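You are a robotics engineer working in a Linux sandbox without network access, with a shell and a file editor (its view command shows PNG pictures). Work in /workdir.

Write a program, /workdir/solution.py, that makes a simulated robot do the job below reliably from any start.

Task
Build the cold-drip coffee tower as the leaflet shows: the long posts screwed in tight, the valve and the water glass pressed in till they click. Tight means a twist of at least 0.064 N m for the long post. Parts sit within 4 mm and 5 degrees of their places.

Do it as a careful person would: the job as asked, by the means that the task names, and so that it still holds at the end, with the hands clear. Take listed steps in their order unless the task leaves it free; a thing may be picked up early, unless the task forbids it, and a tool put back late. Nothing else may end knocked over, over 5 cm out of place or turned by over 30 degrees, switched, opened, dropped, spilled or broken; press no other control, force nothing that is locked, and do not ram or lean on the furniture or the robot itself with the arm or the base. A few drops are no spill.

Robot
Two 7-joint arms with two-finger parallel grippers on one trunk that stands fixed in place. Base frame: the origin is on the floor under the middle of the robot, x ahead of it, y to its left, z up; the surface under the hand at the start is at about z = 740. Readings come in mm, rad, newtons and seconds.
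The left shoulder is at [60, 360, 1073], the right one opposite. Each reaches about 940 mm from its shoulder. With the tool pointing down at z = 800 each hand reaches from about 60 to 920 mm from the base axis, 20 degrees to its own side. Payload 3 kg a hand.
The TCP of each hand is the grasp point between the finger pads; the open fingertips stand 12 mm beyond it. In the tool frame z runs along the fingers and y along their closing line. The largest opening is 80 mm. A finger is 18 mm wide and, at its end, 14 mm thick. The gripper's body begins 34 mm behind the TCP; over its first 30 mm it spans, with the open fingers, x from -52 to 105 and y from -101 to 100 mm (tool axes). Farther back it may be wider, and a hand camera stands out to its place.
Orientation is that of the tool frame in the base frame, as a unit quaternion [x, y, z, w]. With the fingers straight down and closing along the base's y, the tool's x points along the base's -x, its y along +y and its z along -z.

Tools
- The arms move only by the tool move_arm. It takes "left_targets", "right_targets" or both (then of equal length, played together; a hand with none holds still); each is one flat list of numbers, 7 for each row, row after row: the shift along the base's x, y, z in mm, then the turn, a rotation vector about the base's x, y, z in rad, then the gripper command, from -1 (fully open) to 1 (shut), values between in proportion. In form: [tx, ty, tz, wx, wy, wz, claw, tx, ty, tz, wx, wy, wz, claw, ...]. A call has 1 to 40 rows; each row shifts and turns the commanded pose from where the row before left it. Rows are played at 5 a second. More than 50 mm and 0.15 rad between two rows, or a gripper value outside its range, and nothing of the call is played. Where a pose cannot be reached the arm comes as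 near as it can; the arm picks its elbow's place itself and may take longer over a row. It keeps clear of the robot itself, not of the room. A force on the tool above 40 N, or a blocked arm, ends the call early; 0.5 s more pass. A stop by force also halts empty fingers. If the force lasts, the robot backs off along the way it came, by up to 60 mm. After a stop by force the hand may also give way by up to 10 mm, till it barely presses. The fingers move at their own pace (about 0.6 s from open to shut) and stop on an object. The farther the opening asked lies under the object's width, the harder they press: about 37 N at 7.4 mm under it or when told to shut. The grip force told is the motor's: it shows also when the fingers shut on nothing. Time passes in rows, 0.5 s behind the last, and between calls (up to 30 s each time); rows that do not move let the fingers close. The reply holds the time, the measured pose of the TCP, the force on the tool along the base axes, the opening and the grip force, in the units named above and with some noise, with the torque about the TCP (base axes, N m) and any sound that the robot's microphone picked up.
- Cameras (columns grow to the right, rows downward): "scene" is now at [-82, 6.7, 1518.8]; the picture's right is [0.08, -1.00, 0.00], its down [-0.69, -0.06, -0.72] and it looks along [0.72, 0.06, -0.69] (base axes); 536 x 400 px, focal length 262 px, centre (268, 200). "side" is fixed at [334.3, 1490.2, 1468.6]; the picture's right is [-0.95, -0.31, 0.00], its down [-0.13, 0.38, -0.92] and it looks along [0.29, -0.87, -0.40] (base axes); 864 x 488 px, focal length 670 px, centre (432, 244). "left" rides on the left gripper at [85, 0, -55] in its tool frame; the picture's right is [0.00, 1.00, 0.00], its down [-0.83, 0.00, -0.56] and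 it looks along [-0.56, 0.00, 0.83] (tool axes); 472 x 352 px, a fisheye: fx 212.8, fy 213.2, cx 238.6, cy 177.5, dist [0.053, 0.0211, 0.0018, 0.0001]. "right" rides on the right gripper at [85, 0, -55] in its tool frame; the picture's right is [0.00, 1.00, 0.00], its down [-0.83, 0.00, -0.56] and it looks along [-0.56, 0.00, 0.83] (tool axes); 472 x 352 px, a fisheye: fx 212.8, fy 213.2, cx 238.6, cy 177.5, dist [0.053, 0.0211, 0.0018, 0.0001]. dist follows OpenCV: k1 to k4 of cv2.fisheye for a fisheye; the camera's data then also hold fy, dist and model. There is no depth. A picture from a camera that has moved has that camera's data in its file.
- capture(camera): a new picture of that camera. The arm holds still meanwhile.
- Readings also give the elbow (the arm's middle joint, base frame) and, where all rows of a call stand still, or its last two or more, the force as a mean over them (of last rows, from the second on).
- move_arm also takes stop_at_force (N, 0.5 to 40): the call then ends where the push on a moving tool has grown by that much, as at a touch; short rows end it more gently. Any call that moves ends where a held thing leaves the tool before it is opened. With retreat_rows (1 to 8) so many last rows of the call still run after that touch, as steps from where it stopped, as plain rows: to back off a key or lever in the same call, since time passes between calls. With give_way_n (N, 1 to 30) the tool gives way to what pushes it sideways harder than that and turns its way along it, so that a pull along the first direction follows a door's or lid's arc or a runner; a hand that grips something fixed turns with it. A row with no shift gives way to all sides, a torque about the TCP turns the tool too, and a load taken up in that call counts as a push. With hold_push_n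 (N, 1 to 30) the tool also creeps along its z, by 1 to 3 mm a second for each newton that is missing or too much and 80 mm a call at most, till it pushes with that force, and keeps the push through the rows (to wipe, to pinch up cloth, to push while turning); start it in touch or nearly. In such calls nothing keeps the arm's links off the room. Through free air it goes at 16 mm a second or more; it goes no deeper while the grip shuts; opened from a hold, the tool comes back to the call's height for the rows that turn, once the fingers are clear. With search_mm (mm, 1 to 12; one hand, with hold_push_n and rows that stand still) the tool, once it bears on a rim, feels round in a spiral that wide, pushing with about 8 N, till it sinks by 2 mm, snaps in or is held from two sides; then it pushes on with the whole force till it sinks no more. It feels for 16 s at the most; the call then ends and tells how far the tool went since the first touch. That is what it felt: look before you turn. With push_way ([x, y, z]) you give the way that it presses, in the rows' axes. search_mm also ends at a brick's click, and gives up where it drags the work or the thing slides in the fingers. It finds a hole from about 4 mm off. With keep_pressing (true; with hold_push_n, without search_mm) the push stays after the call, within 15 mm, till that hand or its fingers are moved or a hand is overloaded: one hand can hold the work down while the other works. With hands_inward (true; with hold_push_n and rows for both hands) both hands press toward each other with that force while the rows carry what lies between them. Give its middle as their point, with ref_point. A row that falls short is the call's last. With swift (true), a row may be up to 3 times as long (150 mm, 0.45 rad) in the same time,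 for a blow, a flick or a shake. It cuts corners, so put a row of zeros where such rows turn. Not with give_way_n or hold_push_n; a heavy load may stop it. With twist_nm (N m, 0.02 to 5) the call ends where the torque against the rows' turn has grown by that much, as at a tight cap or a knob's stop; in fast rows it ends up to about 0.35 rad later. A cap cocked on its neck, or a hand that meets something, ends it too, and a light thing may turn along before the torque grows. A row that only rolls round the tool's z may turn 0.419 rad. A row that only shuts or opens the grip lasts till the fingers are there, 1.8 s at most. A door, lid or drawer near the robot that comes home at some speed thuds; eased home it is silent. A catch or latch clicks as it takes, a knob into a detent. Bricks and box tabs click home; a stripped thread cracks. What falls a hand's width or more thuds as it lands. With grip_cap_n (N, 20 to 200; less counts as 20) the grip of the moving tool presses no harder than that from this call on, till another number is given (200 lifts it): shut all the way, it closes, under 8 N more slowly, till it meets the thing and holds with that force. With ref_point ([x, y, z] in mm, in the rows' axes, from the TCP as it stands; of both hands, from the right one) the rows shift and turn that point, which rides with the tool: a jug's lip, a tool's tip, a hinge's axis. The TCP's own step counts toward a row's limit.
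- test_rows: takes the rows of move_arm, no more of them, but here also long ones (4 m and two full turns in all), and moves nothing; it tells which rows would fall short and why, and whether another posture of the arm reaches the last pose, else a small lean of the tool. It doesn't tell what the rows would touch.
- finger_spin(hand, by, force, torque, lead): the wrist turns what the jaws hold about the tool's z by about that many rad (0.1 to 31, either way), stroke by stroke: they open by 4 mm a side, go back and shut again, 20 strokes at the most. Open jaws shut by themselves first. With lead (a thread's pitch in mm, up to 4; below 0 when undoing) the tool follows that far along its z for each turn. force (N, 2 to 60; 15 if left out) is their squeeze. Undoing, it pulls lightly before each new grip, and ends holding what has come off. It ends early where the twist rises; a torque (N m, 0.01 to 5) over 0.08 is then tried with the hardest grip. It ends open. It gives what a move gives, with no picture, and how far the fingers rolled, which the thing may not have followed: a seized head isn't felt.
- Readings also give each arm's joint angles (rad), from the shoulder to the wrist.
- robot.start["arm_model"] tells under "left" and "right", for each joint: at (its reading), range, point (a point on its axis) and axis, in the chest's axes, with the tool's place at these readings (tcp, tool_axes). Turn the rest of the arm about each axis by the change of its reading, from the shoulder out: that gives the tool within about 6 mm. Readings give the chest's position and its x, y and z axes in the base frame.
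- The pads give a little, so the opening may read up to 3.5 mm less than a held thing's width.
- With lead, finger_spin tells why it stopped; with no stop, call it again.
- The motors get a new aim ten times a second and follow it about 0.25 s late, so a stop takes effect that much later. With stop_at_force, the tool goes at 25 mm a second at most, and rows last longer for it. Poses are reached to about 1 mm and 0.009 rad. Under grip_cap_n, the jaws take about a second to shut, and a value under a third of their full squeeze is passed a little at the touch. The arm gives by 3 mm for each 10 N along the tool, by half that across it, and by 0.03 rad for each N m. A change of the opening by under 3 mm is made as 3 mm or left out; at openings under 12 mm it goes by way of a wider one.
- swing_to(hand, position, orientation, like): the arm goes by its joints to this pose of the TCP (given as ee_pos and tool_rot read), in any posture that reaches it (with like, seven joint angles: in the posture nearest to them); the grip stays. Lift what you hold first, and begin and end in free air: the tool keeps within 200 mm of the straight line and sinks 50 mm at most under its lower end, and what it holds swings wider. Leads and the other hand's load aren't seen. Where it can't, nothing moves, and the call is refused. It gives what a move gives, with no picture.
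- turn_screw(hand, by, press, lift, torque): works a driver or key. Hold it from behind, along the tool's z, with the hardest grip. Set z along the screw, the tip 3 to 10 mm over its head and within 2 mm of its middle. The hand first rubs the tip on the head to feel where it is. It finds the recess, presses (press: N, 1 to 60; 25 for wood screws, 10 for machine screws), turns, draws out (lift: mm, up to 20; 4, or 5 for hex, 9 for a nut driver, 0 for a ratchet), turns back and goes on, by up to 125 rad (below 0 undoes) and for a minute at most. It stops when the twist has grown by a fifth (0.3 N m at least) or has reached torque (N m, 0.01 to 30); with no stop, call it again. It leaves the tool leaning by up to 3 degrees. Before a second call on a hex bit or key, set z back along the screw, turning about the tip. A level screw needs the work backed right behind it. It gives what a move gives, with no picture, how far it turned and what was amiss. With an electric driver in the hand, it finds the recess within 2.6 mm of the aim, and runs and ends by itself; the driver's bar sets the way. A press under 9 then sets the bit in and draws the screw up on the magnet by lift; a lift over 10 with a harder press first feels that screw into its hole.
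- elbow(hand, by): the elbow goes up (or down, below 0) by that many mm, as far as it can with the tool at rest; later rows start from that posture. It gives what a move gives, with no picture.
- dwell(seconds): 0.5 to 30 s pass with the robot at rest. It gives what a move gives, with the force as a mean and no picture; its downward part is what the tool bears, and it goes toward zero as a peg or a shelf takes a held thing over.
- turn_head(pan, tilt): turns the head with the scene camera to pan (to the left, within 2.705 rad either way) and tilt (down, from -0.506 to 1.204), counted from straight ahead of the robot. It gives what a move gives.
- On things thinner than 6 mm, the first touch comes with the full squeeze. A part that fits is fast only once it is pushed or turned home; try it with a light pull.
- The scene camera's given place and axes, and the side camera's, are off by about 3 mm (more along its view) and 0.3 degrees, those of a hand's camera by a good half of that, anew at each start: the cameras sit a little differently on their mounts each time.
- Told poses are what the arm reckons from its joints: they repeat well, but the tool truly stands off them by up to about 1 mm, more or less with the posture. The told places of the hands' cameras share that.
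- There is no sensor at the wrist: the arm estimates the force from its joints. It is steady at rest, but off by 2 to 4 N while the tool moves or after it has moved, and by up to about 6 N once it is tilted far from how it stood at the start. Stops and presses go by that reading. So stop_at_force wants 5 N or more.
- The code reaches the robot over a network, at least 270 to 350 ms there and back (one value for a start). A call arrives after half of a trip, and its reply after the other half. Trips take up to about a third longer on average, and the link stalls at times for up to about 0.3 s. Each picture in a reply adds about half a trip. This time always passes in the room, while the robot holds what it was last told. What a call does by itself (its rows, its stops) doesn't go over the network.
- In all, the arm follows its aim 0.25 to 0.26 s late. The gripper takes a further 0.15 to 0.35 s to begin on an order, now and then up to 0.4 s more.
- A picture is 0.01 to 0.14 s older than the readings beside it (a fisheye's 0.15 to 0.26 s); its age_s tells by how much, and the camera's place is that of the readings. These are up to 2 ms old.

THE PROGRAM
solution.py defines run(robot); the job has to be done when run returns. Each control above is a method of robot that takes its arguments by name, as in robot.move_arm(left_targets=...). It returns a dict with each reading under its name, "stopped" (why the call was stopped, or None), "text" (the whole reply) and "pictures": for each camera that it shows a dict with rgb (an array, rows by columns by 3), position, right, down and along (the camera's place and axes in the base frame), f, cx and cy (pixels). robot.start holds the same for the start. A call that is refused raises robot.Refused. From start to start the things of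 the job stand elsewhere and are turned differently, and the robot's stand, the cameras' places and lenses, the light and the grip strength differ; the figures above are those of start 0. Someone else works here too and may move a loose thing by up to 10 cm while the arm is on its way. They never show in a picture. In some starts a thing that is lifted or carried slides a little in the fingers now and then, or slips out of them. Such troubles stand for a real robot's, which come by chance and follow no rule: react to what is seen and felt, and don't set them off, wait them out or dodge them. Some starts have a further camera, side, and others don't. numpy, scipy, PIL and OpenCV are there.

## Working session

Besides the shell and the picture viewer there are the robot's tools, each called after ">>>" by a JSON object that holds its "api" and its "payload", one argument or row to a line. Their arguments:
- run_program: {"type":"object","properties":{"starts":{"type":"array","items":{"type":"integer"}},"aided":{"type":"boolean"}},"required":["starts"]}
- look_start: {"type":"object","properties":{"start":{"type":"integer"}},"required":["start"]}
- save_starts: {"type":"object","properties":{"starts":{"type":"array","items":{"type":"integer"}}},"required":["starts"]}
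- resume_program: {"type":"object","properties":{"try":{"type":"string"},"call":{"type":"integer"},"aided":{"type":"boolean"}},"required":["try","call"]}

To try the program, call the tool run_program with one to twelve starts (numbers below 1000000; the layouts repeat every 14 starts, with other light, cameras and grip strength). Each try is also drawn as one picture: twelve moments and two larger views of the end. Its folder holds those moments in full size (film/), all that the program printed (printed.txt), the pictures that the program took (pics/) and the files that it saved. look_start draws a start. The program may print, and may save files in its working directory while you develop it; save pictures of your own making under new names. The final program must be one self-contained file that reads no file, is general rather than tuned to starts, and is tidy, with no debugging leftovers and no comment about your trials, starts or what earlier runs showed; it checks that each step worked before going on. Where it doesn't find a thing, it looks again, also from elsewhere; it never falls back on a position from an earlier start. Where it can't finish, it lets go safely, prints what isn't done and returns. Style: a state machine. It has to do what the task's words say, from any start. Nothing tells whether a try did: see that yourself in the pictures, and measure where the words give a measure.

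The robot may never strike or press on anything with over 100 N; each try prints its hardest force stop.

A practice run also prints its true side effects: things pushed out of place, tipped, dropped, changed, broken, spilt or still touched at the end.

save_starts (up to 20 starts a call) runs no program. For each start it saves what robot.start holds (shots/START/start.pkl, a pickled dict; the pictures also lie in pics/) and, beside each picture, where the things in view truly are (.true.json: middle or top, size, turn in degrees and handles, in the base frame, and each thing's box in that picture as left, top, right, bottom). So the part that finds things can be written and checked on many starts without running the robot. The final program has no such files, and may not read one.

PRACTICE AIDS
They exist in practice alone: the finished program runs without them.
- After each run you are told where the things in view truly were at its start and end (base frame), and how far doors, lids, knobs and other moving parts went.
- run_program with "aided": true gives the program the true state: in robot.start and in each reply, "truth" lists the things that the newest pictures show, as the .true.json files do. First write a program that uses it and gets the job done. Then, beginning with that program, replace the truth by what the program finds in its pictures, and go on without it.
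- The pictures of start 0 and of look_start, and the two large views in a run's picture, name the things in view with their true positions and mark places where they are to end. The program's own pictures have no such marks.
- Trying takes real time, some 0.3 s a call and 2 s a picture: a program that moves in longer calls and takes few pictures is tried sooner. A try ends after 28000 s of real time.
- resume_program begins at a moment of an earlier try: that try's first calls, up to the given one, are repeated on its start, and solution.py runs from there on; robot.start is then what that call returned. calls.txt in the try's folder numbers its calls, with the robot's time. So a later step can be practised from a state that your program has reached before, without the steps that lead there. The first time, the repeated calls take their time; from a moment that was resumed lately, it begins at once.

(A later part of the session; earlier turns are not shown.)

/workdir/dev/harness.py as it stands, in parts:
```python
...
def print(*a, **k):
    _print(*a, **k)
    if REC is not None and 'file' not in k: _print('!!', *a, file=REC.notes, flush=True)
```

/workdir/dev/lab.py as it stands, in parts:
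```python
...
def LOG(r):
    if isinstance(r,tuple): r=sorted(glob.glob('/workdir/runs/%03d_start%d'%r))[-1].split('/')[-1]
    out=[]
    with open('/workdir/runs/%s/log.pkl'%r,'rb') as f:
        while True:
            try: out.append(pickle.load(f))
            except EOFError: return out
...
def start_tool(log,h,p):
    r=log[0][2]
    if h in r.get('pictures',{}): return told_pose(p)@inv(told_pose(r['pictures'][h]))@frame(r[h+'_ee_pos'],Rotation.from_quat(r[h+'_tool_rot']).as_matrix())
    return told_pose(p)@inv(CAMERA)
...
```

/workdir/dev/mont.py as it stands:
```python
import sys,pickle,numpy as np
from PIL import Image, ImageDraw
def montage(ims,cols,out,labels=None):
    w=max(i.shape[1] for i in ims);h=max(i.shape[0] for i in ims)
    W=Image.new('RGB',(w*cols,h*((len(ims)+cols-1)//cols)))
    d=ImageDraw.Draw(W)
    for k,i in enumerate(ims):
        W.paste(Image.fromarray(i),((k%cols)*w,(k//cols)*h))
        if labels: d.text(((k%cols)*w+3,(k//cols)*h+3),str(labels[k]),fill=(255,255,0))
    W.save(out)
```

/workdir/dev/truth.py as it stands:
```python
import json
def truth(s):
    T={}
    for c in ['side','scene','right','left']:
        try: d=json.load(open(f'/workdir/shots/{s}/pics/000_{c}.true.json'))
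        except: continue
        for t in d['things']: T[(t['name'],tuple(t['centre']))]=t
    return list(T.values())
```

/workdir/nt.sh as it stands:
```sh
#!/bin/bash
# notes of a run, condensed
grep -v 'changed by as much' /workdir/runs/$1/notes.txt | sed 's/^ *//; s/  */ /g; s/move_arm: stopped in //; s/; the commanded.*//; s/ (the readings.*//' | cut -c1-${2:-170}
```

```bash
cd /workdir; ./nt.sh 016_start1 150 | head -330
```

```text
4 3s == survey base
TRUTH valve [1.1 -0.7 -3.6] 75 water glass [2.4 -0.4 -3.3] 90
38 53s == draw_base base
shift [-12. 6. 0.] 0.05
tower 0.77 0 [0.92 0.95 0.74] [-0.14 0.16 0.37]
base 0.63 [5.21 -1.52 0. ]
46 97s == choose base
plan flask r c0.6 tilt15 phi-15 h67 seat
46 97s == grasp flask
follow 0.69 [0.08 -0.48 -0.22] 0.31
follow 0.69 [0. 0.13 0.42] 0.41
gap -0.50 [-0.3 0.05 -0.31] [-0.61 0.82 4.11]
58 120s == lift flask
load 0.68 [0.21 0.63 1.7 ] 0.15 gap 39.10
60 122s == carry flask
setting r c0.1 tilt15 phi-15 h69
61 125s == insert flask
load 0.69 [0.03 0.15 0.04] 0.13 gap 39.10
tower 0.75 0 [0.07 1.71 0.79] [-0.01 -0.02 0.46]
load 0.68 [0.06 0.04 -0.04] 0.09 gap 39.10
tower 0.76 0 [-0.01 -0.25 0.96] [0.04 -0.03 -0.27]
peck [0. 0.] [0.09 -0.2 9.57] [0.32 0.07 0.56] [-2.2 -0.1 6.5]
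72 142s == check flask
tower 0.84 0 [0.27 0.12 1.12] [-0.04 -0.05 0.45]
check 0.68 [1.16 0.66 1.44] 0.64
TRUTH flask [1.4 -0.2 -0.2] 0 base [0.4 -1.2 -0. ] 0
73 142s == choose flask
foresee grounds cup 0.96
foresee drip screen 1.37
foresee valve 3.86
foresee water glass 4.13
foresee lid 1.47
plan long post 1 l c0.0 tilt0 phi-0 h107 seat
73 142s == grasp long post 1
follow 0.70 [0.36 0.03 0.18] 0.35
follow 0.77 [-0.33 0.18 0.13] 0.48
gap 0.40 [-0.92 -0.47 -0.22] [1.01 -1.18 0.57]
85 170s == lift long post 1
load 0.72 [0.93 -0.2 -0.37] 0.56 gap 14.80
87 171s == carry long post 1
setting l c0.0 tilt0 phi-0 h106
88 178s == insert long post 1
load 0.71 [0.16 0.11 -0.23] 0.14 gap 14.80
tower 0.80 0 [-0.96 -2.22 1.03] [-0.26 0.32 -0.75]
load 0.65 [-0.14 0.01 -0.23] 0.27 gap 14.80
tower 0.81 0 [-0.05 0.1 1. ] [-0.31 0.38 -0.1 ]
peck [0. 0.] [-0.62 0.23 12.94] [-0.76 0.5 6.84] [-2.7 -0.1 0.3]
96 189s == screw long post 1
[103] row 3 (left hand): the torque grew by the amount asked
stroke 0.26 0.26 [-0.76 0.33 111.1 ] 0.83 [0.13, 0.16, 0.0]
stroke 4.36 4.63 [-0.26 -0.07 110.7 ] -2.60 [-0.11, -0.14, 0.02]
[117] row 4 (left hand): the torque grew by the amount asked
stroke 0.59 5.22 [0.14 0.13 111.2 ] 0.52 [0.16, 0.18, -0.01]
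[123] row 2 (left hand): the torque grew by the amount asked
stroke 0.10 5.32 [-0.06 0.33 111. ] 1.25 [-0.17, 0.04, 0.05]
[129] row 7 (left hand): the torque grew by the amount asked
stroke 1.50 6.83 [0.04 -0.47 111. ] 0.05 [0.14, 0.23, 0.08]
stroke 4.31 11.14 [0.74 0.23 110.7 ] -2.60 [-0.15, 0.22, 0.1]
[146] row 2 (left hand): the torque grew by the amount asked
stroke 0.08 11.21 [0.34 0.33 111.2 ] 0.99 [0.09, 0.08, 0.11]
[152] row 3 (left hand): the torque grew by the amount asked
stroke 0.29 11.50 [0.04 0.33 111.1 ] 1.13 [-0.07, 0.01, 0.11]
[158] row 5 (left hand): the torque grew by the amount asked
stroke 0.95 12.45 [-0.06 0.73 110.9 ] 0.54 [0.0, 0.19, 0.07]
stroke 4.34 16.80 [-0.36 0.13 110.5 ] -2.60 [-0.04, 0.09, 0.01]
[173] row 3 (left hand): the torque grew by the amount asked
stroke 0.57 17.37 [-0.56 0.93 111.1 ] 0.55 [-0.18, -0.15, -0.03]
stroke 4.34 21.71 [-0.26 0.53 110.6 ] -2.61 [0.14, 0.07, 0.16]
stroke 1.22 22.93 [-0.36 0.63 110.9 ] -0.04 [-0.12, -0.01, -0.14]
[191] row 4 (left hand): the torque grew by the amount asked
stroke 0.11 23.04 [-0.26 0.93 110.9 ] 1.19 [0.14, 0.27, 0.14]
194 343s == check long post 1
tower 0.79 0 [1.56 0.03 0.51] [-0.27 0.44 1.16]
check 0.42 [-0.59 -0.25 2.28] 0.07
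TRUTH long post 1 [-0.4 0.9 1.1] 0 base [-0.1 1.6 -0. ] 0
195 343s == choose long post 1
plan long post 2 l c0.0 tilt0 phi0 h107 seat
195 343s == grasp long post 2
follow 0.75 [-0.26 0.25 0.49] 0.14
follow 0.79 [-0.01 0.27 0.6 ] 0.42
gap 0.40 [-0.32 -0.07 0.12] [0.48 -0.88 -0.31]
204 360s == lift long post 2
load 0.63 [-0.05 0.13 -0.06] 0.18 gap 14.80
206 361s == carry long post 2
setting l c0.0 tilt0 phi0 h106
207 365s == insert long post 2
load 0.56 [0.24 0. -0.11] 0.05 gap 14.80
tower 0.69 0 [-0.48 0.24 0.51] [0.03 0.6 1.47]
load 0.53 [0.14 0.02 -0.15] 0.04 gap 14.80
tower 0.70 0 [0.02 -0.06 0.58] [0.04 0.64 0.06]
peck [0. 0.] [-0.81 0.31 12.54] [0.42 -0.46 6.83] [2. 0. 0.5]
215 377s == screw long post 2
[225] row 2 (left hand): the torque grew by the amount asked
stroke 0.10 0.10 [-0.49 -0.31 111. ] 1.10 [-0.08, 0.12, 0.12]
[231] row 10 (left hand): the torque grew by the amount asked
stroke 2.24 2.34 [-0.39 -0.71 111. ] -0.65 [0.31, 0.21, 0.08]
[240] row 11 (left hand): the torque grew by the amount asked
stroke 2.72 5.06 [-0.79 -0.71 110.3 ] -1.23 [-0.23, 0.0, 0.0]
[247] row 3 (left hand): the torque grew by the amount asked
stroke 0.26 5.32 [-0.19 -0.11 111.4 ] 0.95 [-0.11, 0.11, 0.02]
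[254] row 4 (left hand): the torque grew by the amount asked
stroke 0.61 5.93 [-0.29 -0.11 110.5 ] 0.83 [0.31, 0.04, -0.03]
[260] row 4 (left hand): the torque grew by the amount asked
stroke 0.68 6.61 [-0.19 -0.41 110.7 ] 0.76 [-0.22, 0.27, -0.18]
[268] row 2 (left hand): the torque grew by the amount asked
stroke 0.15 6.77 [-0.89 -1.01 111. ] 1.24 [-0.07, 0.0, -0.12]
[277] row 15 (left hand): the torque grew by the amount asked
stroke 3.80 10.57 [-1.89 -1.31 110.3 ] -2.06 [-0.03, 0.01, -0.16]
[285] row 8 (left hand): the torque grew by the amount asked
stroke 2.19 12.76 [-0.99 -1.41 110.5 ] -0.87 [0.24, 0.04, -0.19]
[292] row 4 (left hand): the torque grew by the amount asked
stroke 0.64 13.40 [0.11 -0.31 110.5 ] 0.65 [0.05, 0.21, -0.12]
[301] row 7 (left hand): the torque grew by the amount asked
stroke 1.45 14.84 [-0.09 -1.31 110.7 ] 0.03 [0.1, 0.16, -0.02]
[308] row 3 (left hand): the torque grew by the amount asked
stroke 0.34 15.18 [0.11 -0.21 111. ] 0.99 [0.13, 0.13, -0.07]
[315] row 2 (left hand): the torque grew by the amount asked
stroke 0.14 15.32 [0.11 -0.21 110.1 ] 1.26 [0.14, 0.27, -0.14]
[322] row 2 (left hand): the torque grew by the amount asked
stroke 0.10 15.43 [0.01 -0.01 111. ] 1.32 [0.22, 0.09, -0.02]
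[328] row 3 (left hand): the torque grew by the amount asked
stroke 0.21 15.64 [0.31 0.09 111. ] 1.22 [-0.02, 0.14, -0.14]
[334] row 5 (left hand): the torque grew by the amount asked
stroke 0.95 16.59 [0.01 -0.81 110.9 ] 0.54 [-0.2, 0.14, -0.24]
stroke 4.34 20.93 [-1.09 -1.71 111. ] -2.63 [0.2, 0.17, 0.06]
[348] row 3 (left hand): the torque grew by the amount asked
stroke 0.68 21.62 [-0.59 -0.81 110.7 ] 0.46 [0.11, 0.17, -0.17]
[355] row 3 (left hand): the torque grew by the amount asked
stroke 0.22 21.83 [-0.49 -0.01 110.9 ] 1.15 [0.31, 0.21, -0.03]
stroke 1.10 22.93 [-0.39 -1.21 110.6 ] 0.40 [-0.13, 0.13, -0.11]
[368] row 26 (left hand): the torque grew by the amount asked
stroke 1.19 24.13 [-0.69 -1.31 110.9 ] 0.26 [0.14, 0.03, 0.09]
371 607s == check long post 2
tower 0.74 0 [-1.62 -1.09 0.79] [-0.08 0.34 -1.03]
check 0.58 [2.02 1.12 1.38] 0.58
TRUTH long post 2 [1.1 1.7 0.1] 0 base [0.9 1.9 -0. ] 0
372 607s == choose long post 2
plan long post 3 l c0.0 tilt0 phi-0 h107 seat
372 607s == grasp long post 3
follow 0.70 [-0.17 0.05 0.35] 0.55
follow 0.75 [0.09 0.24 0.26] 0.05
gap 0.40 [-0.78 -0.02 0.19] [0.27 -1.24 -0.89]
383 627s == lift long post 3
load 0.72 [0.16 0.29 -0.68] 0.04 gap 14.80
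385 629s == carry long post 3
setting l c0.0 tilt0 phi-0 h106
386 636s == insert long post 3
load 0.63 [0.19 0.02 -0.24] 0.09 gap 14.80
tower 0.73 0 [0.26 0.35 0.6 ] [-0.39 0.27 -0.4 ]
load 0.59 [0.08 0.02 -0.15] 0.10 gap 14.80
tower 0.73 0 [0.14 0.15 0.66] [-0.41 0.48 0.47]
peck [0. 0.] [-1.12 0.56 13.31] [-1.02 0.56 6.91] [-1.3 1.6 0.2]
394 648s == screw long post 3
[401] row 3 (left hand): the torque grew by the amount asked
stroke 0.41 0.41 [0.36 0.39 110.9 ] 1.01 [0.1, 0.18, -0.11]
stroke 4.41 4.82 [1.16 -0.41 110.8 ] -2.77 [0.14, 0.41, -0.11]
[415] row 3 (left hand): the torque grew by the amount asked
stroke 0.25 5.07 [0.76 -0.21 111.4 ] 0.96 [0.16, 0.2, -0.04]
[422] row 5 (left hand): the torque grew by the amount asked
stroke 0.79 5.86 [0.56 0.29 111.1 ] 0.65 [0.17, 0.21, -0.06]
[432] row 5 (left hand): the torque grew by the amount asked
stroke 1.00 6.86 [0.56 0.79 110.9 ] 0.44 [-0.02, 0.23, 0.06]
[438] row 14 (left hand): the torque grew by the amount asked
stroke 3.57 10.43 [1.56 0.19 110.7 ] -2.00 [0.22, 0.19, -0.03]
[446] row 2 (left hand): the torque grew by the amount asked
stroke 0.05 10.48 [0.46 -0.61 111.2 ] 1.17 [0.08, 0.18, -0.04]
[453] row 3 (left hand): the torque grew by the amount asked
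stroke 0.40 10.88 [0.76 0.29 110.6 ] 1.03 [0.12, 0.2, 0.05]
[460] row 3 (left hand): the torque grew by the amount asked
stroke 0.23 11.11 [0.56 -0.11 110.7 ] 1.19 [0.4, -0.07, -0.06]
[470] row 13 (left hand): the torque grew by the amount asked
stroke 3.34 14.45 [0.76 0.39 110.3 ] -1.74 [0.12, 0.11, -0.04]
[477] row 2 (left hand): the torque grew by the amount asked
stroke 0.16 14.61 [0.46 0.19 111.2 ] 1.09 [0.1, -0.11, -0.01]
stroke 4.42 19.03 [1.86 -0.01 110.8 ] -2.76 [0.01, -0.12, 0.11]
[493] row 3 (left hand): the torque grew by the amount asked
stroke 0.20 19.23 [0.26 -0.31 111.3 ] 1.00 [-0.05, 0.11, 0.03]
[499] row 5 (left hand): the torque grew by the amount asked
stroke 1.01 20.24 [0.16 0.19 110.9 ] 0.44 [0.08, 0.11, -0.02]
stroke 2.70 22.95 [0.86 0.29 110.8 ] -1.17 [0.02, 0.18, -0.02]
[511] row 14 (left hand): the torque grew by the amount asked
stroke 0.60 23.55 [0.76 -0.11 110.8 ] 0.71 [0.12, 0.07, 0.19]
514 829s == check long post 3
tower 0.75 0 [-0.32 0.7 0.79] [-0.45 0.33 -0.82]
check 0.39 [-0.59 -0.26 1.7 ] 0.43
TRUTH long post 3 [0.9 0.8 0.1] 0 base [1.2 1.3 -0. ] 0
515 829s == choose long post 3
plan cup shelf l c0.7 tilt0 phi0 h5 seat
515 829s == grasp cup shelf
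follow 0.60 [-0.32 0.85 -0.04] 0.21
follow 0.60 [0.35 0.01 -0.1 ] 0.13
gap -0.80 [0.16 -0.35 0.02] [-0.97 -0.41 -1.76]
527 849s == lift cup shelf
load 0.47 [-0.67 0.48 -1.04] 0.27 gap 50.50
529 850s == carry cup shelf
setting l c0.0 tilt0 phi-0 h4
530 857s == insert cup shelf
load 0.39 [-0.09 -0.06 -0.08] 0.22 gap 50.50
tower 0.79 0 [-0.38 -1.05 1.34] [-0.09 -0.2 -0.66]
load 0.39 [0.02 -0.13 -0.05] 0.13 gap 50.50
tower 0.79 0 [0.12 0.23 1.21] [0.01 0.08 -0.21]
peck [0. 0.] [-0.73 0.27 15.5 ] [-0.33 -0.25 13.4 ] [0.4 0.1 -1.1]
peck [0.98 0.97] [0.67 1.26 15.5 ] [0.69 0.59 11.29] [-0.4 -0.5 -1.2]
peck [-1.62 0.97] [-1.07 1.06 15.32] [-0.93 0.66 12.4 ] [0.6 -0.3 -3.6]
peck [0.98 -1.62] [1.37 -1.75 15.8 ] [1.87 -1.97 13.2 ] [-0.2 -0.3 -2.8]
peck [-0.98 -1.62] [-0.37 -1.29 15.93] [0.08 -2.27 12.99] [0. -0.7 -2.8]
peck [-2.27 -0.97] [-1.83 -0.87 15.3 ] [-1.82 -1.09 12.29] [-0.3 -0.6 1.1]
peck [1.95 0.32] [1.53 0.8 14.93] [2.43 0.9 12.53] [0.8 -2.7 0.1]
peck [0.33 2.6 ] [0.53 1.99 15.33] [0.53 1.03 0.12] [0.8 -2.4 -1.4]
569 923s == check cup shelf
tower 0.84 0 [0.39 0.22 1.37] [-0.11 -0. 0.59]
check 0.58 [0.07 0.68 1.27] 0.24
TRUTH cup shelf [1.1 1.9 0.6] 0 base [1.1 1.9 -0. ] 0
570 923s == choose cup shelf
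plan grounds cup r c0.8 tilt0 phi0 h60 seat
570 923s == grasp grounds cup
follow 0.72 [-0.04 -0.02 -0.07] 0.19
follow 0.71 [0.04 0.09 0.13] 0.02
gap -1.00 [-0.1 0.56 -0.19] [1.75 0.84 1.45]
580 945s == lift grounds cup
load 0.64 [0.02 0.15 -0.32] 0.25 gap 49.00
582 946s == carry grounds cup
setting r c0.6 tilt0 phi0 h60
[583] row 3 (right hand): the held thing left the tool
!! grounds cup: the grounds cup has slipped out
584 952s == recover grounds cup
584 952s == choose grounds cup
584 952s == search grounds cup
TRUTH grounds cup [-14.6 -1.1 -5.1] 80 valve [1.1 -0.7 -3.6] 75 water glass [2.4 -0.4 -3.3] 90
592 960s == choose grounds cup
plan grounds cup r c4.8 tilt51 phi-60 h66 seat
592 960s == grasp grounds cup
follow 0.32 [0.62 -0.11 -0.11] 0.53
rival 0.61 [-14.62 -1.52 -5.01] 101.00
!! grounds cup: it lies otherwise than it did
595 978s == recover grounds cup
595 978s == choose grounds cup
plan grounds cup r c2.1 tilt33 phi45 h66 seat
595 978s == grasp grounds cup
follow 0.70 [0.47 0.39 1.5 ] 1.59
follow 0.70 [0.1 0.26 -0.09] 0.44
gap -2.10 [-0.51 -0.78 -0.27] [0.7 0.59 2.01]
605 1001s == lift grounds cup
load 0.59 [-0.09 0.62 -0.38] 0.10 gap 47.90
607 1002s == carry grounds cup
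setting r c0.8 tilt45 phi45 h66
608 1008s == insert grounds cup
load 0.67 [0.15 0.09 -0.11] 0.06 gap 47.90
tower 0.70 0 [0.91 1.92 1.04] [-0.03 -0.03 -0.44]
load 0.68 [-0.01 0.05 -0.06] 0.08 gap 47.90
tower 0.71 0 [0.04 0.1 1.06] [-0.02 -0.04 0.03]
peck [0. 0.] [0.21 0.41 31.68] [0.02 0.51 0.68] [-1.8 2.5 4.6]
619 1028s == check grounds cup
tower 0.70 0 [0.09 0.2 0.99] [-0.03 -0.02 0.07]
check 0.71 [0.32 1.54 1.8 ] 0.41
TRUTH grounds cup [1. 0.7 -0.6] 0 base [0. -0.3 -0. ] 0
620 1028s == choose grounds cup
plan drip screen r c1.4 tilt15 phi15 h32 seat
620 1028s == grasp drip screen
follow 0.56 [0.02 -0.13 0.16] 0.21
follow 0.53 [-0.29 0.1 0.2 ] 0.50
rival 0.52 [-4.8 -4.79 0.18] 21.19
gap -1.20 [-0.15 0.03 -0.06] [1.28 -0.49 1.98]
632 1051s == lift drip screen
held [0.2 0.26 0.26 0.24 0.22 0.2 0.18] [0.3, 23.8, 21.3, 18.2, 15.0, 12.2, 4.5]
load 0.26 [-6.44 -0.24 22.92] 0.05 gap 11.80
634 1052s == carry drip screen
setting r c0.1 tilt15 phi15 h55
635 1061s == insert drip screen
held [0.27 0.34 0.32 0.29 0.27 0.26 0.24] [0.1, 6.1, 3.0, 0.6, 6.1, 3.0, 9.0]
load 0.34 [0.47 -0.2 -6.17] 1.09 gap 11.80
tower 0.68 0 [-0.1 0.91 0.53] [0.07 0.06 0.37]
supports [0.36 0.9 0. ] 0.00
held [0.21 0.34 0.32 0.24 0.2 0.15 0.11] [0.1, 6.4, 3.3, 0.6, 3.1, 6.0, 8.9]
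load 0.34 [0.5 -0.57 -6.37] 1.10 gap 11.80
tower 0.69 0 [-0.13 -0.02 0.79] [0.09 0.09 -0.03]
supports [0.38 0.96 0. ] 0.00
peck [0. 0.] [-0.08 -0.16 19.09] [-0.05 -0.37 -3.42] [-0.7 1.5 0. ]
646 1080s == check drip screen
tower 0.67 0 [0.7 -0.23 0.87] [-0.03 -0.02 0.41]
check 0.39 [0.82 1.36 -0.72] 0.31
TRUTH drip screen [1.6 1.1 0.2] 0 base [-0.4 -0.9 -0. ] 0
647 1080s == choose drip screen
plan short post 1 l c0.0 tilt0 phi-0 h65 seat
647 1080s == grasp short post 1
follow 0.74 [-1.57 0.36 0.3 ] 1.69
follow 0.76 [-0.87 -0.27 0.57] 2.28
gap -0.30 [-0.31 -0.5 0.28] [0.09 -2.61 -0.33]
657 1107s == lift short post 1
load 0.67 [0.14 0.15 -0.19] 0.18 gap 14.10
659 1109s == carry short post 1
setting l c0.0 tilt0 phi-0 h64
660 1115s == insert short post 1
load 0.65 [-0.26 -0.01 -0.1 ] 0.16 gap 14.10
tower 0.61 0 [-1.61 -2.37 0.86] [-0.18 0.37 -0.08]
load 0.65 [-0.13 -0.03 0.1 ] 0.10 gap 14.10
tower 0.64 0 [-0.13 -0.41 0.88] [-0.36 0.53 -0.27]
peck [0. 0.] [0.27 0.27 11.63] [-1.03 -0.38 -3.68] [-1.2 -0.4 -2. ]
671 1132s == check short post 1
tower 0.64 0 [-0.23 0.07 0.41] [-0.11 0.06 0.21]
check 0.70 [-1.23 1.2 -1.87] 0.77
TRUTH short post 1 [0.8 1.3 -6.3] 0 base [1.6 1.8 -0. ] 0
672 1132s == choose short post 1
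plan short post 2 l c0.0 tilt1 phi-0 h65 seat
672 1132s == grasp short post 2
follow 0.69 [0.86 1.5 0.67] 2.03
follow 0.73 [-0.05 0.46 1.39] 2.29
gap -0.30 [-0.15 -0.91 -0.15] [-0.11 -0.07 -2.03]
681 1150s == lift short post 2
!! short post 2: it has slipped out
683 1151s == recover short post 2
683 1151s == choose short post 2
683 1151s == search short post 2
!! short post 2: it is nowhere to be seen
724 1222s == recover short post 2
724 1222s == choose short post 2
724 1222s == search short post 2
!! short post 2: it is nowhere to be seen
765 1297s == recover short post 2
765 1297s == choose short post 2
765 1297s == search short post 2
[790] row 33 (left hand): the held thing left the tool
[790] heard: thud
[791] heard: thud
!! short post 2: it is nowhere to be seen
806 1372s == recover short post 2
806 1372s == choose short post 2
806 1372s == search short post 2
!! short post 2: it is nowhere to be seen
847 1452s == recover short post 2
```

```bash
cd /workdir; cat dev/render.py | head -120; sed -n 672,700p runs/016_start1/calls.txt | cut -c1-260
```

```text
from lab import *
def material_at(thing,P):
    Pl=(P-thing.T[:3,3])@thing.T[:3,:3]
    r=[s.probe(Pl-at) for s,at in thing.model.pieces]
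    d=np.array([x[0] for x in r]); m=np.array([x[1] for x in r])
    d=np.abs(d); 
    for k,(s,at) in enumerate(thing.model.pieces):
        if k and isinstance(s,Round) and s.a[:,1].max()==0: d[k]-=0.7
    return m[d.argmin(0),np.arange(len(P))]
def labels(view,things):
    depth=view.eye.hand_depth(view.gap).copy(); lab=np.where(depth<FAR,-2,-1); who=np.full(len(lab),-1)
    T=view.T
    for k,t in enumerate(things):
        i,d,_=view.trace(t); near=d<depth[i]; i,d=i[near],d[near]
        depth[i]=d; who[i]=k; lab[i]=material_at(t,T[:3,3]+view.eye.rays[i]@T[:3,:3].T*(d[:,None]-0.6))
    return lab.reshape(view.eye.shape),who.reshape(view.eye.shape),depth.reshape(view.eye.shape)
def overlay(view,things,zoom=2,others=None,gain=1.25,box=None):
    im=cv2.resize(np.clip(view.rgb*gain,0,255).astype(np.uint8),None,fx=zoom,fy=zoom,interpolation=cv2.INTER_CUBIC)
    for t in things:
        if t.T is None: continue
        cover=view.cover([o for o in (others if others is not None else things) if o.name!=t.name and o.T is not None and o.model not in (TABLE,)])
        eye=(inv(t.T)@view.T)[:3,3]
        P=place(t.T,t.model.edges(eye,max(1.5,3*norm(eye-t.model.middle)/213))[0]); uv,d=view.project(P)
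        ok=cover[0][view.pixel(uv,2)]>d-4
        for u,v in ((uv[ok]+.5)*zoom-.5): cv2.circle(im,(int(round(u)),int(round(v))),0 if zoom<3 else 1,(0,255,255),-1)
    return im
def crop(view,thing,things,size=300,zoom=4):
    uv,d=view.project(thing.middle); r=max(18,int(thing.model.radius/d*213*1.35))
    zoom=max(1,round(size/(2*r)))
    im=overlay(view,[thing],zoom,things); im=np.pad(im,((2000,2000),(2000,2000),(0,0)))
    u,v=np.clip((uv*zoom).astype(int),-1000,1000+472*zoom-1500 if False else 472*zoom+500)+2000; r*=zoom
    return cv2.resize(im[v-r:v+r,u-r:u+r],(size,size),interpolation=cv2.INTER_AREA)
def views_of(P,gap=80):
    eyes={}; V=[]
    for p in P:
        if p['cam'] not in('left','right'): continue
        e=eyes.setdefault(p['cam'],None) or Eye(p); eyes[p['cam']]=e
        v=View(p,e,p.get('gap',p['read'].get(p['cam']+'_finger_gap',gap))); v.hand=p['cam']; v.truth=p.get('truth'); v.tag=p.get('tag'); V.append(v)
    return V,eyes
def from_truth(t,az=0.0):
    m=MODELS[t['name']]; tilt=np.radians(t['tilt'])
    if t['tilt']==0: R=turn(Z,np.radians(t['yaw']+{'top shelf':150}.get(t['name'],90)))
    else: R=turn(Z,az)@turn(Y,tilt)
    return Thing(t['name']+str(t['centre'][:2]) if 'post' in t['name'] else t['name'],m,frame(np.array(t['centre'])-R@m.middle,R))
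def fixtures(things):
    T={t.name:t for t in things}; out=[]
    for n,m,k in (('cup shelf',POST_BOARD,0),('top shelf',GLASS_BOARD,-60)):
        s=T[n]; R=s.T[:3,:3]@turn(Z,np.radians(k)); out.append(Thing(n+' board',m,frame(s.T[:3,3]-R@SHELF_SEATS[s.model],R)))
    return out

TN={'base':'tower base','flask':'coffee flask','valve':'drip valve','lid':'walnut lid'}
def compare(w,tt,quiet=False):
    out=[]
    for n,m in PARTS.items():
        if n not in w.things: out.append(n+' MISSING'); continue
        x=w[n]; c=[t for t in tt if t['name']==TN.get(n,n.rstrip(' 123'))]
        if not c: continue
        t=min(c,key=lambda t:norm(x.middle-t['centre'])); e=x.middle-t['centre']; dt=np.degrees(angle_between(x.axis,Z))-t['tilt']
        if norm(e)>quiet or abs(dt)>max(3,quiet): out.append('%s %s %+.0f'%(n,np.round(e,1),dt))
    return out
def survey(s):
    """16-view survey of layout s"""
    log=LOG((12 if s==0 else 14 if s==13 else 13,14+s)); V,eyes=log_views(log)
    for e in eyes.values(): balance([v for v in V if v.eye is e])
    return V,eyes,log[0][2]
class FakeRobot:
    def __init__(s,start): s.start=start
    Refused=KeyError
    def dwell(s,**k): return dict(s.start,stopped=None,text='')
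    def capture(s,**k): return s.start
def saved_world(s):
    P,E=pickle.load(open('/workdir/v/world%d.pkl'%s,'rb')); w=World(); M=dict(PARTS,**{'post board':POST_BOARD,'glass board':GLASS_BOARD,'leaflet':LEAFLET})
    for n,T in P.items():
        if n=='table': w.table=Thing(n,TABLE,T)
        else: w.put(Thing(n,M[n],T))
    r=FakeRobot(pickle.load(open('/workdir/shots/%d/start.pkl'%s,'rb')))
    return w,[Hand(r,h) for h in('left','right')]
def describe(h):
    if h.cost==np.inf: return 'NONE'
    G=inv(h.part)@h.tool
    return '%s c%.1f tilt%.0f phi%.0f h%.0f'%(h.hand.side[0],h.cost,np.degrees(angle_between(h.tool[:3,2],-Z)),np.degrees(np.arctan2(G[2,0],-G[2,2])),(G@[0,0,3.5,1])[2])
ALLM=dict(PARTS,**{'post board':POST_BOARD,'glass board':GLASS_BOARD,'leaflet':LEAFLET})
def run_dir(no,s): return sorted(glob.glob('/workdir/runs/%03d_start%d*'%(no,s)))[-1]
def worlds(no,s):
    out=[]
    with open(run_dir(no,s)+'/worlds.pkl','rb') as f:
        while True:
            try: n,P,built=pickle.load(f)[:3]
            except EOFError: return out
            w=World(); w.built=built; w.n=n
            for k,T in P.items():
                if k=='table': w.table=Thing(k,TABLE,T)
                else: w.put(Thing(k,ALLM[k],T))
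            out.append(w)
def run_views(no,s):
    log=LOG((no,s)); V,eyes=log_views(log)
    for e in eyes.values(): balance([v for v in V[:16] if v.eye is e])
    return log,{v.n:v for v in V},[Hand(FakeRobot(log[0][2]),h) for h in('right','left')]
672 1132.7 s capture
673 1138.9 s move_arm
674 1139.2 s capture
675 1142.2 s move_arm
676 1142.5 s capture
677 1144.7 s move_arm
678 1146.5 s move_arm
679 1146.8 s capture
680 1148.5 s move_arm
681 1149.5 s move_arm
682 1151.1 s move_arm
683 1151.4 s capture
684 1153.5 s move_arm
685 1153.8 s capture
686 1155.8 s move_arm
687 1156.1 s capture
688 1158.1 s move_arm
689 1158.4 s capture
690 1160.6 s move_arm
691 1161.0 s capture
692 1165.9 s move_arm
693 1166.2 s capture
694 1168.4 s move_arm
695 1168.8 s capture
696 1170.8 s move_arm
697 1171.3 s capture
698 1173.5 s move_arm
699 1173.8 s capture
700 1180.4 s move_arm
```

```bash
cd /workdir/dev; cat > pv.py <<'E'
"""pv.py RUN START call call ... -> v/pv.png montage of the raw pictures"""
import sys
from render import *
no,s=int(sys.argv[1]),int(sys.argv[2]); log=LOG((no,s))
ims=[]
for c in map(int,sys.argv[3:]):
    name,k,r=log[c]
    for cam,p in r.get('pictures',{}).items():
        if name=='capture' or cam in('left','right'):
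            im=np.clip(p['rgb']*1.2,0,255).astype(np.uint8).copy(); im=cv2.resize(im,(472,352)); cv2.putText(im,'%d %s'%(c,cam),(5,15),0,0.5,(255,255,0),1); ims.append(im)
while len(ims)%3: ims.append(ims[0]*0)
cv2.imwrite('/workdir/v/pv.png',np.vstack([np.hstack(ims[i:i+3]) for i in range(0,len(ims),3)])[...,::-1])
E
cat lab.py | head -40; python3 pv.py 16 1 679 683 685 687 689 699; python3 - <<'E'
from render import *
log=LOG((16,1))
for c in range(678,686):
    n,k,r=log[c]
    print(c,n,r.get('left_ee_pos'),r.get('left_finger_gap'),r.get('left_grip_force'),r.get('left_contact_force'),r.get('stopped'),r.get('heard'), list(r.get('pictures',{})))
    t=r.get('truth') or []
    t=t['things'] if isinstance(t,dict) else t
    print([ (x['centre'],x['tilt']) for x in t if x['name']=='short post'])
print(log[682][2]['text'])
E
```

```text
"""offline helpers: exec the src modules into one namespace"""
import glob,pickle,sys,time,os
sys.path.insert(0,'/workdir/dev')
for f in sorted(glob.glob('/workdir/src/s*.py')):
    exec(compile(open(f).read(),f,'exec'),globals())
exec(compile(open('/workdir/dev/harness.py').read(),'harness','exec'),globals())
from mont import montage
from truth import truth
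np.set_printoptions(suppress=True,precision=2,linewidth=170)
def heading(v): return np.arctan2(v[..., 1], v[..., 0])
def L(r): return pickle.load(open('/workdir/runs/%s/pics.pkl'%r,'rb'))
MODELS={'tower base':BASE,'cup shelf':CUP_SHELF,'top shelf':TOP_SHELF,'long post':LONG_POST,'short post':SHORT_POST,'coffee flask':FLASK,'grounds cup':CUP,'drip screen':SCREEN,'drip valve':VALVE,'water glass':WATER_GLASS,'walnut lid':LID}
def LOG(r):
    if isinstance(r,tuple): r=sorted(glob.glob('/workdir/runs/%03d_start%d'%r))[-1].split('/')[-1]
    out=[]
    with open('/workdir/runs/%s/log.pkl'%r,'rb') as f:
        while True:
            try: out.append(pickle.load(f))
            except EOFError: return out
CAMERA = frame((85, 0, -55), np.c_[Y, (-0.8262, 0, -0.5633), (-0.5633, 0, 0.8262)])
def start_tool(log,h,p):
    r=log[0][2]
    if h in r.get('pictures',{}): return told_pose(p)@inv(told_pose(r['pictures'][h]))@frame(r[h+'_ee_pos'],Rotation.from_quat(r[h+'_tool_rot']).as_matrix())
    return told_pose(p)@inv(CAMERA)
def log_views(log):
    eyes={}; V=[]; gap={'left':80,'right':80}
    for n,(name,k,r) in enumerate(log):
        if not isinstance(r,dict): continue
        for h in gap: gap[h]=r.get(h+'_finger_gap',gap[h])
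        if name=='capture' and k['camera'] in gap:
            h=k['camera']; p=r['pictures'][h]; eyes[h]=eyes.get(h) or Eye(p,start_tool(log,h,p))
            v=View(p,eyes[h],gap[h]); v.hand=h; v.truth=r.get('truth'); v.n=n; V.append(v)
    return V,eyes
678 move_arm [783.6, 303.0, 821.4] 36.1 0.0 [-0.3, 0.1, -2.1] None None []
[([661.0, 90.0, 919.0], 0), ([784.0, 304.0, 795.0], 0), ([838.0, 309.0, 795.0], 0)]
679 capture None None None None None None ['left']
[([661.0, 90.0, 919.0], 0), ([784.0, 304.0, 795.0], 0), ([838.0, 309.0, 795.0], 0)]
680 move_arm [783.7, 302.9, 821.3] 14.1 30.3 [0.0, 0.0, -2.0] None None []
[([661.0, 90.0, 919.0], 0), ([784.0, 304.0, 795.0], 1), ([838.0, 309.0, 795.0], 0)]
681 move_arm [783.6, 302.9, 821.3] 14.1 30.3 [-0.2, 0.0, -2.0] None None []
[([661.0, 90.0, 919.0], 0), ([784.0, 304.0, 795.0], 1), ([838.0, 309.0, 795.0], 0)]
682 move_arm [783.4, 303.2, 843.1] 5.7 30.2 [0.3, 0.0, -2.3] None None []
[([661.0, 90.0, 919.0], 0), ([784.0, 305.0, 795.0], 1), ([838.0, 309.0, 795.0], 0)]
683 capture None None None None None None ['left']
[([661.0, 90.0, 919.0], 0), ([784.0, 305.0, 795.0], 1), ([838.0, 309.0, 795.0], 0)]
684 move_arm [783.7, 302.3, 960.6] 5.7 30.5 [0.1, -0.6, -1.4] None None []
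[([661.0, 90.0, 919.0], 0), ([783.0, 304.0, 913.0], 1), ([838.0, 309.0, 795.0], 0)]
685 capture None None None None None None ['left']
[([661.0, 90.0, 919.0], 0), ([784.0, 304.0, 913.0], 1), ([838.0, 309.0, 795.0], 0)]
time: 1151.1
left_ee_pos: [783.4, 303.2, 843.1]
left_tool_rot: [-0.54, 0.841, 0.002, 0.0]
left_contact_force: [0.3, 0.0, -2.3]
left_moment: [0.05, 0.27, 0.05]
left_finger_gap: 5.7
left_grip_force: 30.2
left_joint angles: [0.204, 0.831, -0.162, 1.426, 0.148, 0.899, 1.141]
left_elbow: [345.0, 314.9, 1225.9]
right_ee_pos: [439.7, -551.0, 1023.7]
right_tool_rot: [-0.002, 1.0, 0.0, 0.001]
right_contact_force: [-0.1, 1.0, 0.6]
right_moment: [-0.2, -0.02, -0.12]
right_finger_gap: 35.0
right_grip_force: 0.1
right_joint angles: [-0.112, -0.332, -0.349, 2.536, -0.138, 0.92, -0.363]
right_elbow: [28.1, -385.0, 1397.1]
left joints allow a turn about the tool's z of: [5.236, -1.222]
chest position: [-0.3, -0.0, 1073.1]
chest axes: [[1.0, 0.0, 0.0], [0.0, 1.0, 0.0], [0.0, 0.0, 1.0]]
head pan, tilt: [0.0, 0.77]
```

View /workdir/v/pv.png

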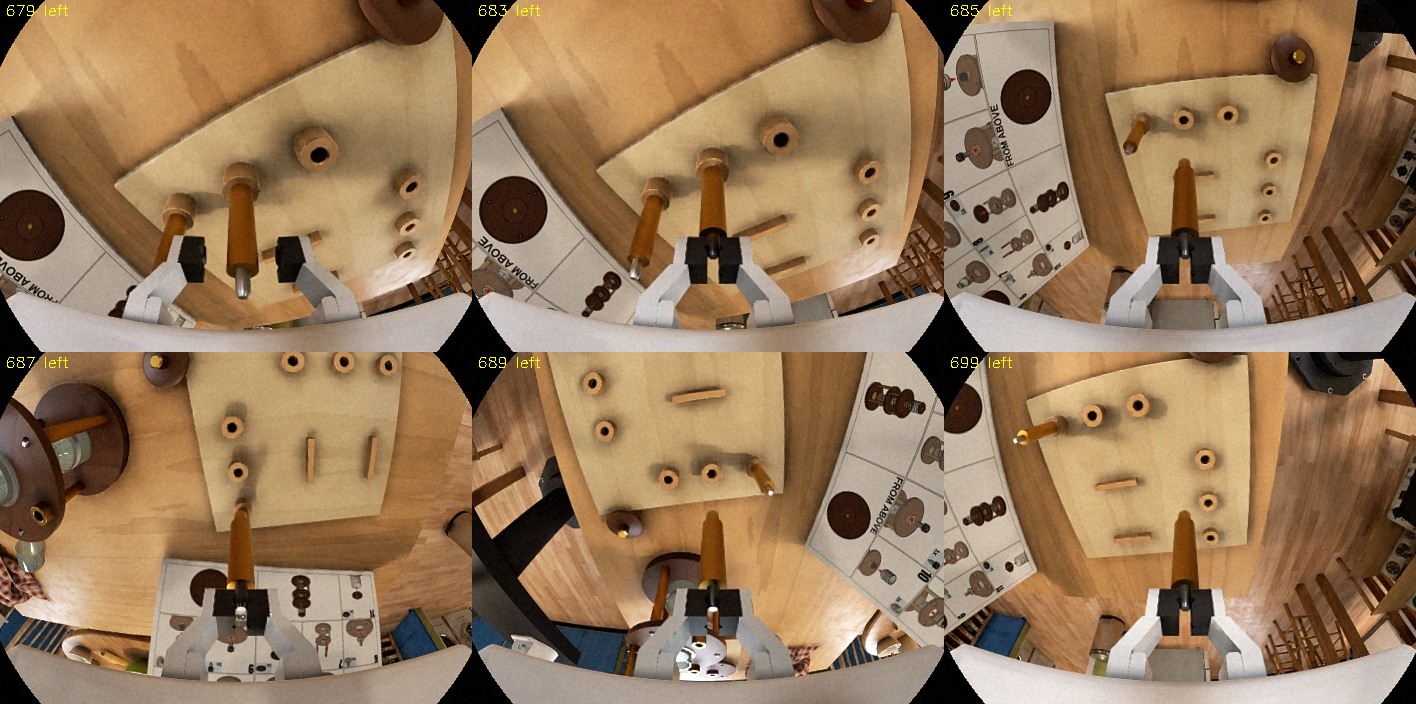

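```bash
cd /workdir; ls runs | tr '\n' ' '; ls runs/016_start1; grep -rh -i "spin\|rolled\|twist" runs/00*/printed.txt runs/01[0-5]*/printed.txt runs/015*/notes.txt | cut -c1-260 | sort | uniq -c | sort -rn | head -30; cd dev; python3 - <<'E'
from render import *
log=LOG((16,1))
t=log[0][2]['truth']; t=t['things'] if isinstance(t,dict) else t
for x in t: print({k:v for k,v in x.items() if k!='box'})
last=None
for c in range(92,195):
    n,k,r=log[c]
    t=r.get('truth') or []
    t=t['things'] if isinstance(t,dict) else t
    p=[ (x['centre'],x['tilt'],x.get('yaw')) for x in t if x['name']=='long post' and x['centre'][1]<200]
    if p and p[0][0]!=last: print(c,p); last=p[0][0]
E
```

```text
002_start0 003_start0 004_start0 006_start0 006_start1 006_start10 006_start11 006_start2 006_start3 006_start4 006_start5 006_start6 006_start7 006_start8 006_start9 007_start6 008_start1 008_start10 008_start6 008_start9 009_start1 009_start2 009_start3 009_start4 009_start5 009_start6 009_start7 009_start8 010_start1 011_start4 012_start14 013_start15 013_start16 013_start17 013_start18 013_start19 013_start20 013_start21 013_start22 013_start23 013_start24 013_start25 013_start26 014_start27 015_start1 015_start5 015_start8 015_start9 016_start1 016_start5 016_start8 016_start9 calls.txt
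film
film.png
log.pkl
notes.txt
pics
printed.txt
solution.py
states.pkl
worlds.pkl
     28 fingers rolled: 6.283
      9 stopped: the twist at the wrist rose to the torque asked for
      3 fingers rolled: 5.637
      1 {'stopped': None, 'time': 82.6, 'head pan, tilt': [0.082, 0.764], 'fingers rolled': 6.283, 'strokes': 3}
      1 {'stopped': None, 'time': 51.7, 'head pan, tilt': [0.082, 0.764], 'fingers rolled': 6.283, 'strokes': 3}
      1 {'stopped': None, 'time': 111.5, 'head pan, tilt': [0.082, 0.764], 'fingers rolled': 6.283, 'strokes': 3}
      1 {'stopped': 'the twist at the wrist rose to the torque asked for', 'time': 149.0, 'head pan, tilt': [0.082, 0.764], 'fingers rolled': 5.515, 'strokes': 4}
      1 fingers rolled: 5.847
      1 fingers rolled: 5.794
      1 fingers rolled: 5.62
      1 fingers rolled: 5.48
      1 fingers rolled: 5.445
      1 fingers rolled: 5.288
      1 fingers rolled: 2.059
      1 ## spin | stopped: the twist at the wrist rose to the torque asked for | time: 149.0 ; left_ee_pos: [672.0, 167.7, 860.0] ; left_tool_rot: [0.81, 0.587, -0.001, -0.008] ; left_contact_force: [-2.1, -0.6, -1.0] ; left_mean force: [-2.26, -0.64, -1.07] ; left_mo
      1 ## spin | stopped: None | time: 82.6 ; left_ee_pos: [672.6, 167.8, 860.5] ; left_tool_rot: [1.0, 0.002, -0.004, 0.0] ; left_contact_force: [-0.8, 0.9, 0.0] ; left_mean force: [-0.69, 1.05, -0.12] ; left_moment: [0.07, -0.12, 0.13] ; left_finger_gap: 24.8 ; lef
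      1 ## spin | stopped: None | time: 51.7 ; left_ee_pos: [673.8, 168.0, 860.9] ; left_tool_rot: [1.0, -0.001, -0.003, 0.003] ; left_contact_force: [-1.2, -1.1, 0.8] ; left_mean force: [-1.23, -0.95, 0.81] ; left_moment: [0.36, -0.3, 0.19] ; left_finger_gap: 24.8 ; 
      1 ## spin | stopped: None | time: 111.5 ; left_ee_pos: [671.7, 167.5, 860.2] ; left_tool_rot: [1.0, 0.002, -0.004, -0.004] ; left_contact_force: [-0.2, -1.0, 0.1] ; left_mean force: [-0.31, -0.56, 0.13] ; left_moment: [0.22, -0.11, 0.15] ; left_finger_gap: 24.8 
      1      spin [6.55  1.09 108.91] [-0.48 0.56 -1.29] 
      1      spin [5.65 16.19 108.21] [0.5 -0.1 -1.2] sition: [-0.1, 0.1, 1073.0]
      1      spin [1.93  4.44 108.13] [0.35 -0.83 0.04] .0, 1073.0]
      1      spin [1.84  3.35 106.36] [0.  -0.57 -0.7 ] .0, 1072.9]
      1      spin [1.43  3.34 108.33] [0.63 0.32 -0.27] ]
      1      spin [1.24 -0.05 109.36] [1.07 -0.44 -0.57] right_elbow: [30.9, -381.2, 1398.0]
      1      spin [1.24  0.95 107.86] [0.35 0.49 -1.83] right_elbow: [30.9, -381.2, 1398.0]
      1      spin [1.07  0.56 109.55] [-1.19 0.17 -0.66] 1]
      1      spin [0.94  2.35 107.66] [0.77 0.25 -0.19] right_elbow: [30.9, -381.2, 1398.0]
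      1      spin [0.93  0.94 109.13] [0.14 1.85 -0.29] ]
      1      spin [0.87  0.56 110.25] [1.04 -0.42 -1.64] 1]
      1      spin [0.77  1.06 106.95] [-0.51 1.2 -3.26]  -0.0, 1073.1]
{'name': 'tower base', 'centre': [734.0, 75.0, 749.0], 'size': [160.0, 160.0, 18.0], 'yaw': -100.0, 'tilt': 0, 'foot_top_z': [740.0, 758.0]}
{'name': 'cup shelf', 'centre': [768.0, 442.0, 773.0], 'size': [151.0, 152.0, 22.0], 'yaw': -85.0, 'tilt': 0, 'foot_top_z': [762.0, 784.0]}
{'name': 'top shelf', 'centre': [766.0, -318.0, 774.0], 'size': [151.0, 152.0, 24.0], 'yaw': -90.0, 'tilt': 0, 'foot_top_z': [762.0, 786.0]}
{'name': 'short post', 'centre': [729.0, 299.0, 795.0], 'size': [15.0, 15.0, 88.0], 'yaw': -85.0, 'tilt': 0, 'foot_top_z': [751.0, 839.0]}
{'name': 'short post', 'centre': [784.0, 304.0, 795.0], 'size': [15.0, 15.0, 88.0], 'yaw': -85.0, 'tilt': 0, 'foot_top_z': [751.0, 839.0]}
{'name': 'short post', 'centre': [838.0, 309.0, 795.0], 'size': [15.0, 15.0, 88.0], 'yaw': -85.0, 'tilt': 0, 'foot_top_z': [751.0, 839.0]}
{'name': 'coffee flask', 'centre': [654.0, -169.0, 786.0], 'size': [58.0, 58.0, 72.0], 'yaw': 83.0, 'tilt': 0, 'foot_top_z': [750.0, 822.0]}
{'name': 'grounds cup', 'centre': [618.0, -439.0, 773.0], 'size': [59.0, 59.0, 66.0], 'yaw': 69.0, 'tilt': 0, 'foot_top_z': [740.0, 806.0]}
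{'name': 'drip screen', 'centre': [592.0, -339.0, 767.0], 'size': [41.0, 41.0, 34.0], 'yaw': 87.0, 'tilt': 0, 'foot_top_z': [750.0, 784.0]}
{'name': 'walnut lid', 'centre': [648.0, 226.0, 760.0], 'size': [59.0, 59.0, 29.0], 'yaw': 112.0, 'tilt': 14, 'foot_top_z': [736.0, 783.0]}
{'name': 'long post', 'centre': [643.0, 487.0, 819.0], 'size': [15.0, 15.0, 136.0], 'yaw': -85.0, 'tilt': 0, 'foot_top_z': [751.0, 887.0]}
{'name': 'long post', 'centre': [649.0, 428.0, 819.0], 'size': [15.0, 15.0, 136.0], 'yaw': -85.0, 'tilt': 0, 'foot_top_z': [751.0, 887.0]}
{'name': 'long post', 'centre': [654.0, 368.0, 819.0], 'size': [15.0, 15.0, 136.0], 'yaw': -85.0, 'tilt': 0, 'foot_top_z': [751.0, 887.0]}
{'name': 'drip valve', 'centre': [774.0, -62.0, 752.0], 'size': [30.0, 30.0, 56.0], 'yaw': -172.0, 'tilt': 75, 'foot_top_z': [726.0, 777.0]}
{'name': 'water glass', 'centre': [923.0, -144.0, 769.0], 'size': [58.0, 58.0, 79.0], 'yaw': -33.0, 'tilt': 90, 'foot_top_z': [740.0, 798.0]}
{'name': 'post board', 'centre': [733.0, 390.0, 754.0], 'size': [270.0, 280.0, 28.0], 'yaw': -85.0, 'tilt': 0, 'foot_top_z': [740.0, 768.0]}
92 [([704.0, 138.0, 831.0], 0, 126.0)]
93 [([703.0, 139.0, 830.0], 0, 126.0)]
94 [([704.0, 139.0, 828.0], 0, 126.0)]
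95 [([703.0, 139.0, 826.0], 0, 126.0)]
96 [([703.0, 139.0, 820.0], 0, 126.0)]
107 [([703.0, 140.0, 820.0], 0, 111.0)]
109 [([701.0, 138.0, 819.0], 0, -139.0)]
115 [([702.0, 138.0, 819.0], 0, -138.0)]
136 [([704.0, 139.0, 818.0], 0, -151.0)]
150 [([703.0, 139.0, 818.0], 0, -156.0)]
165 [([702.0, 139.0, 817.0], 0, -115.0)]
179 [([702.0, 139.0, 816.0], 0, -37.0)]
```

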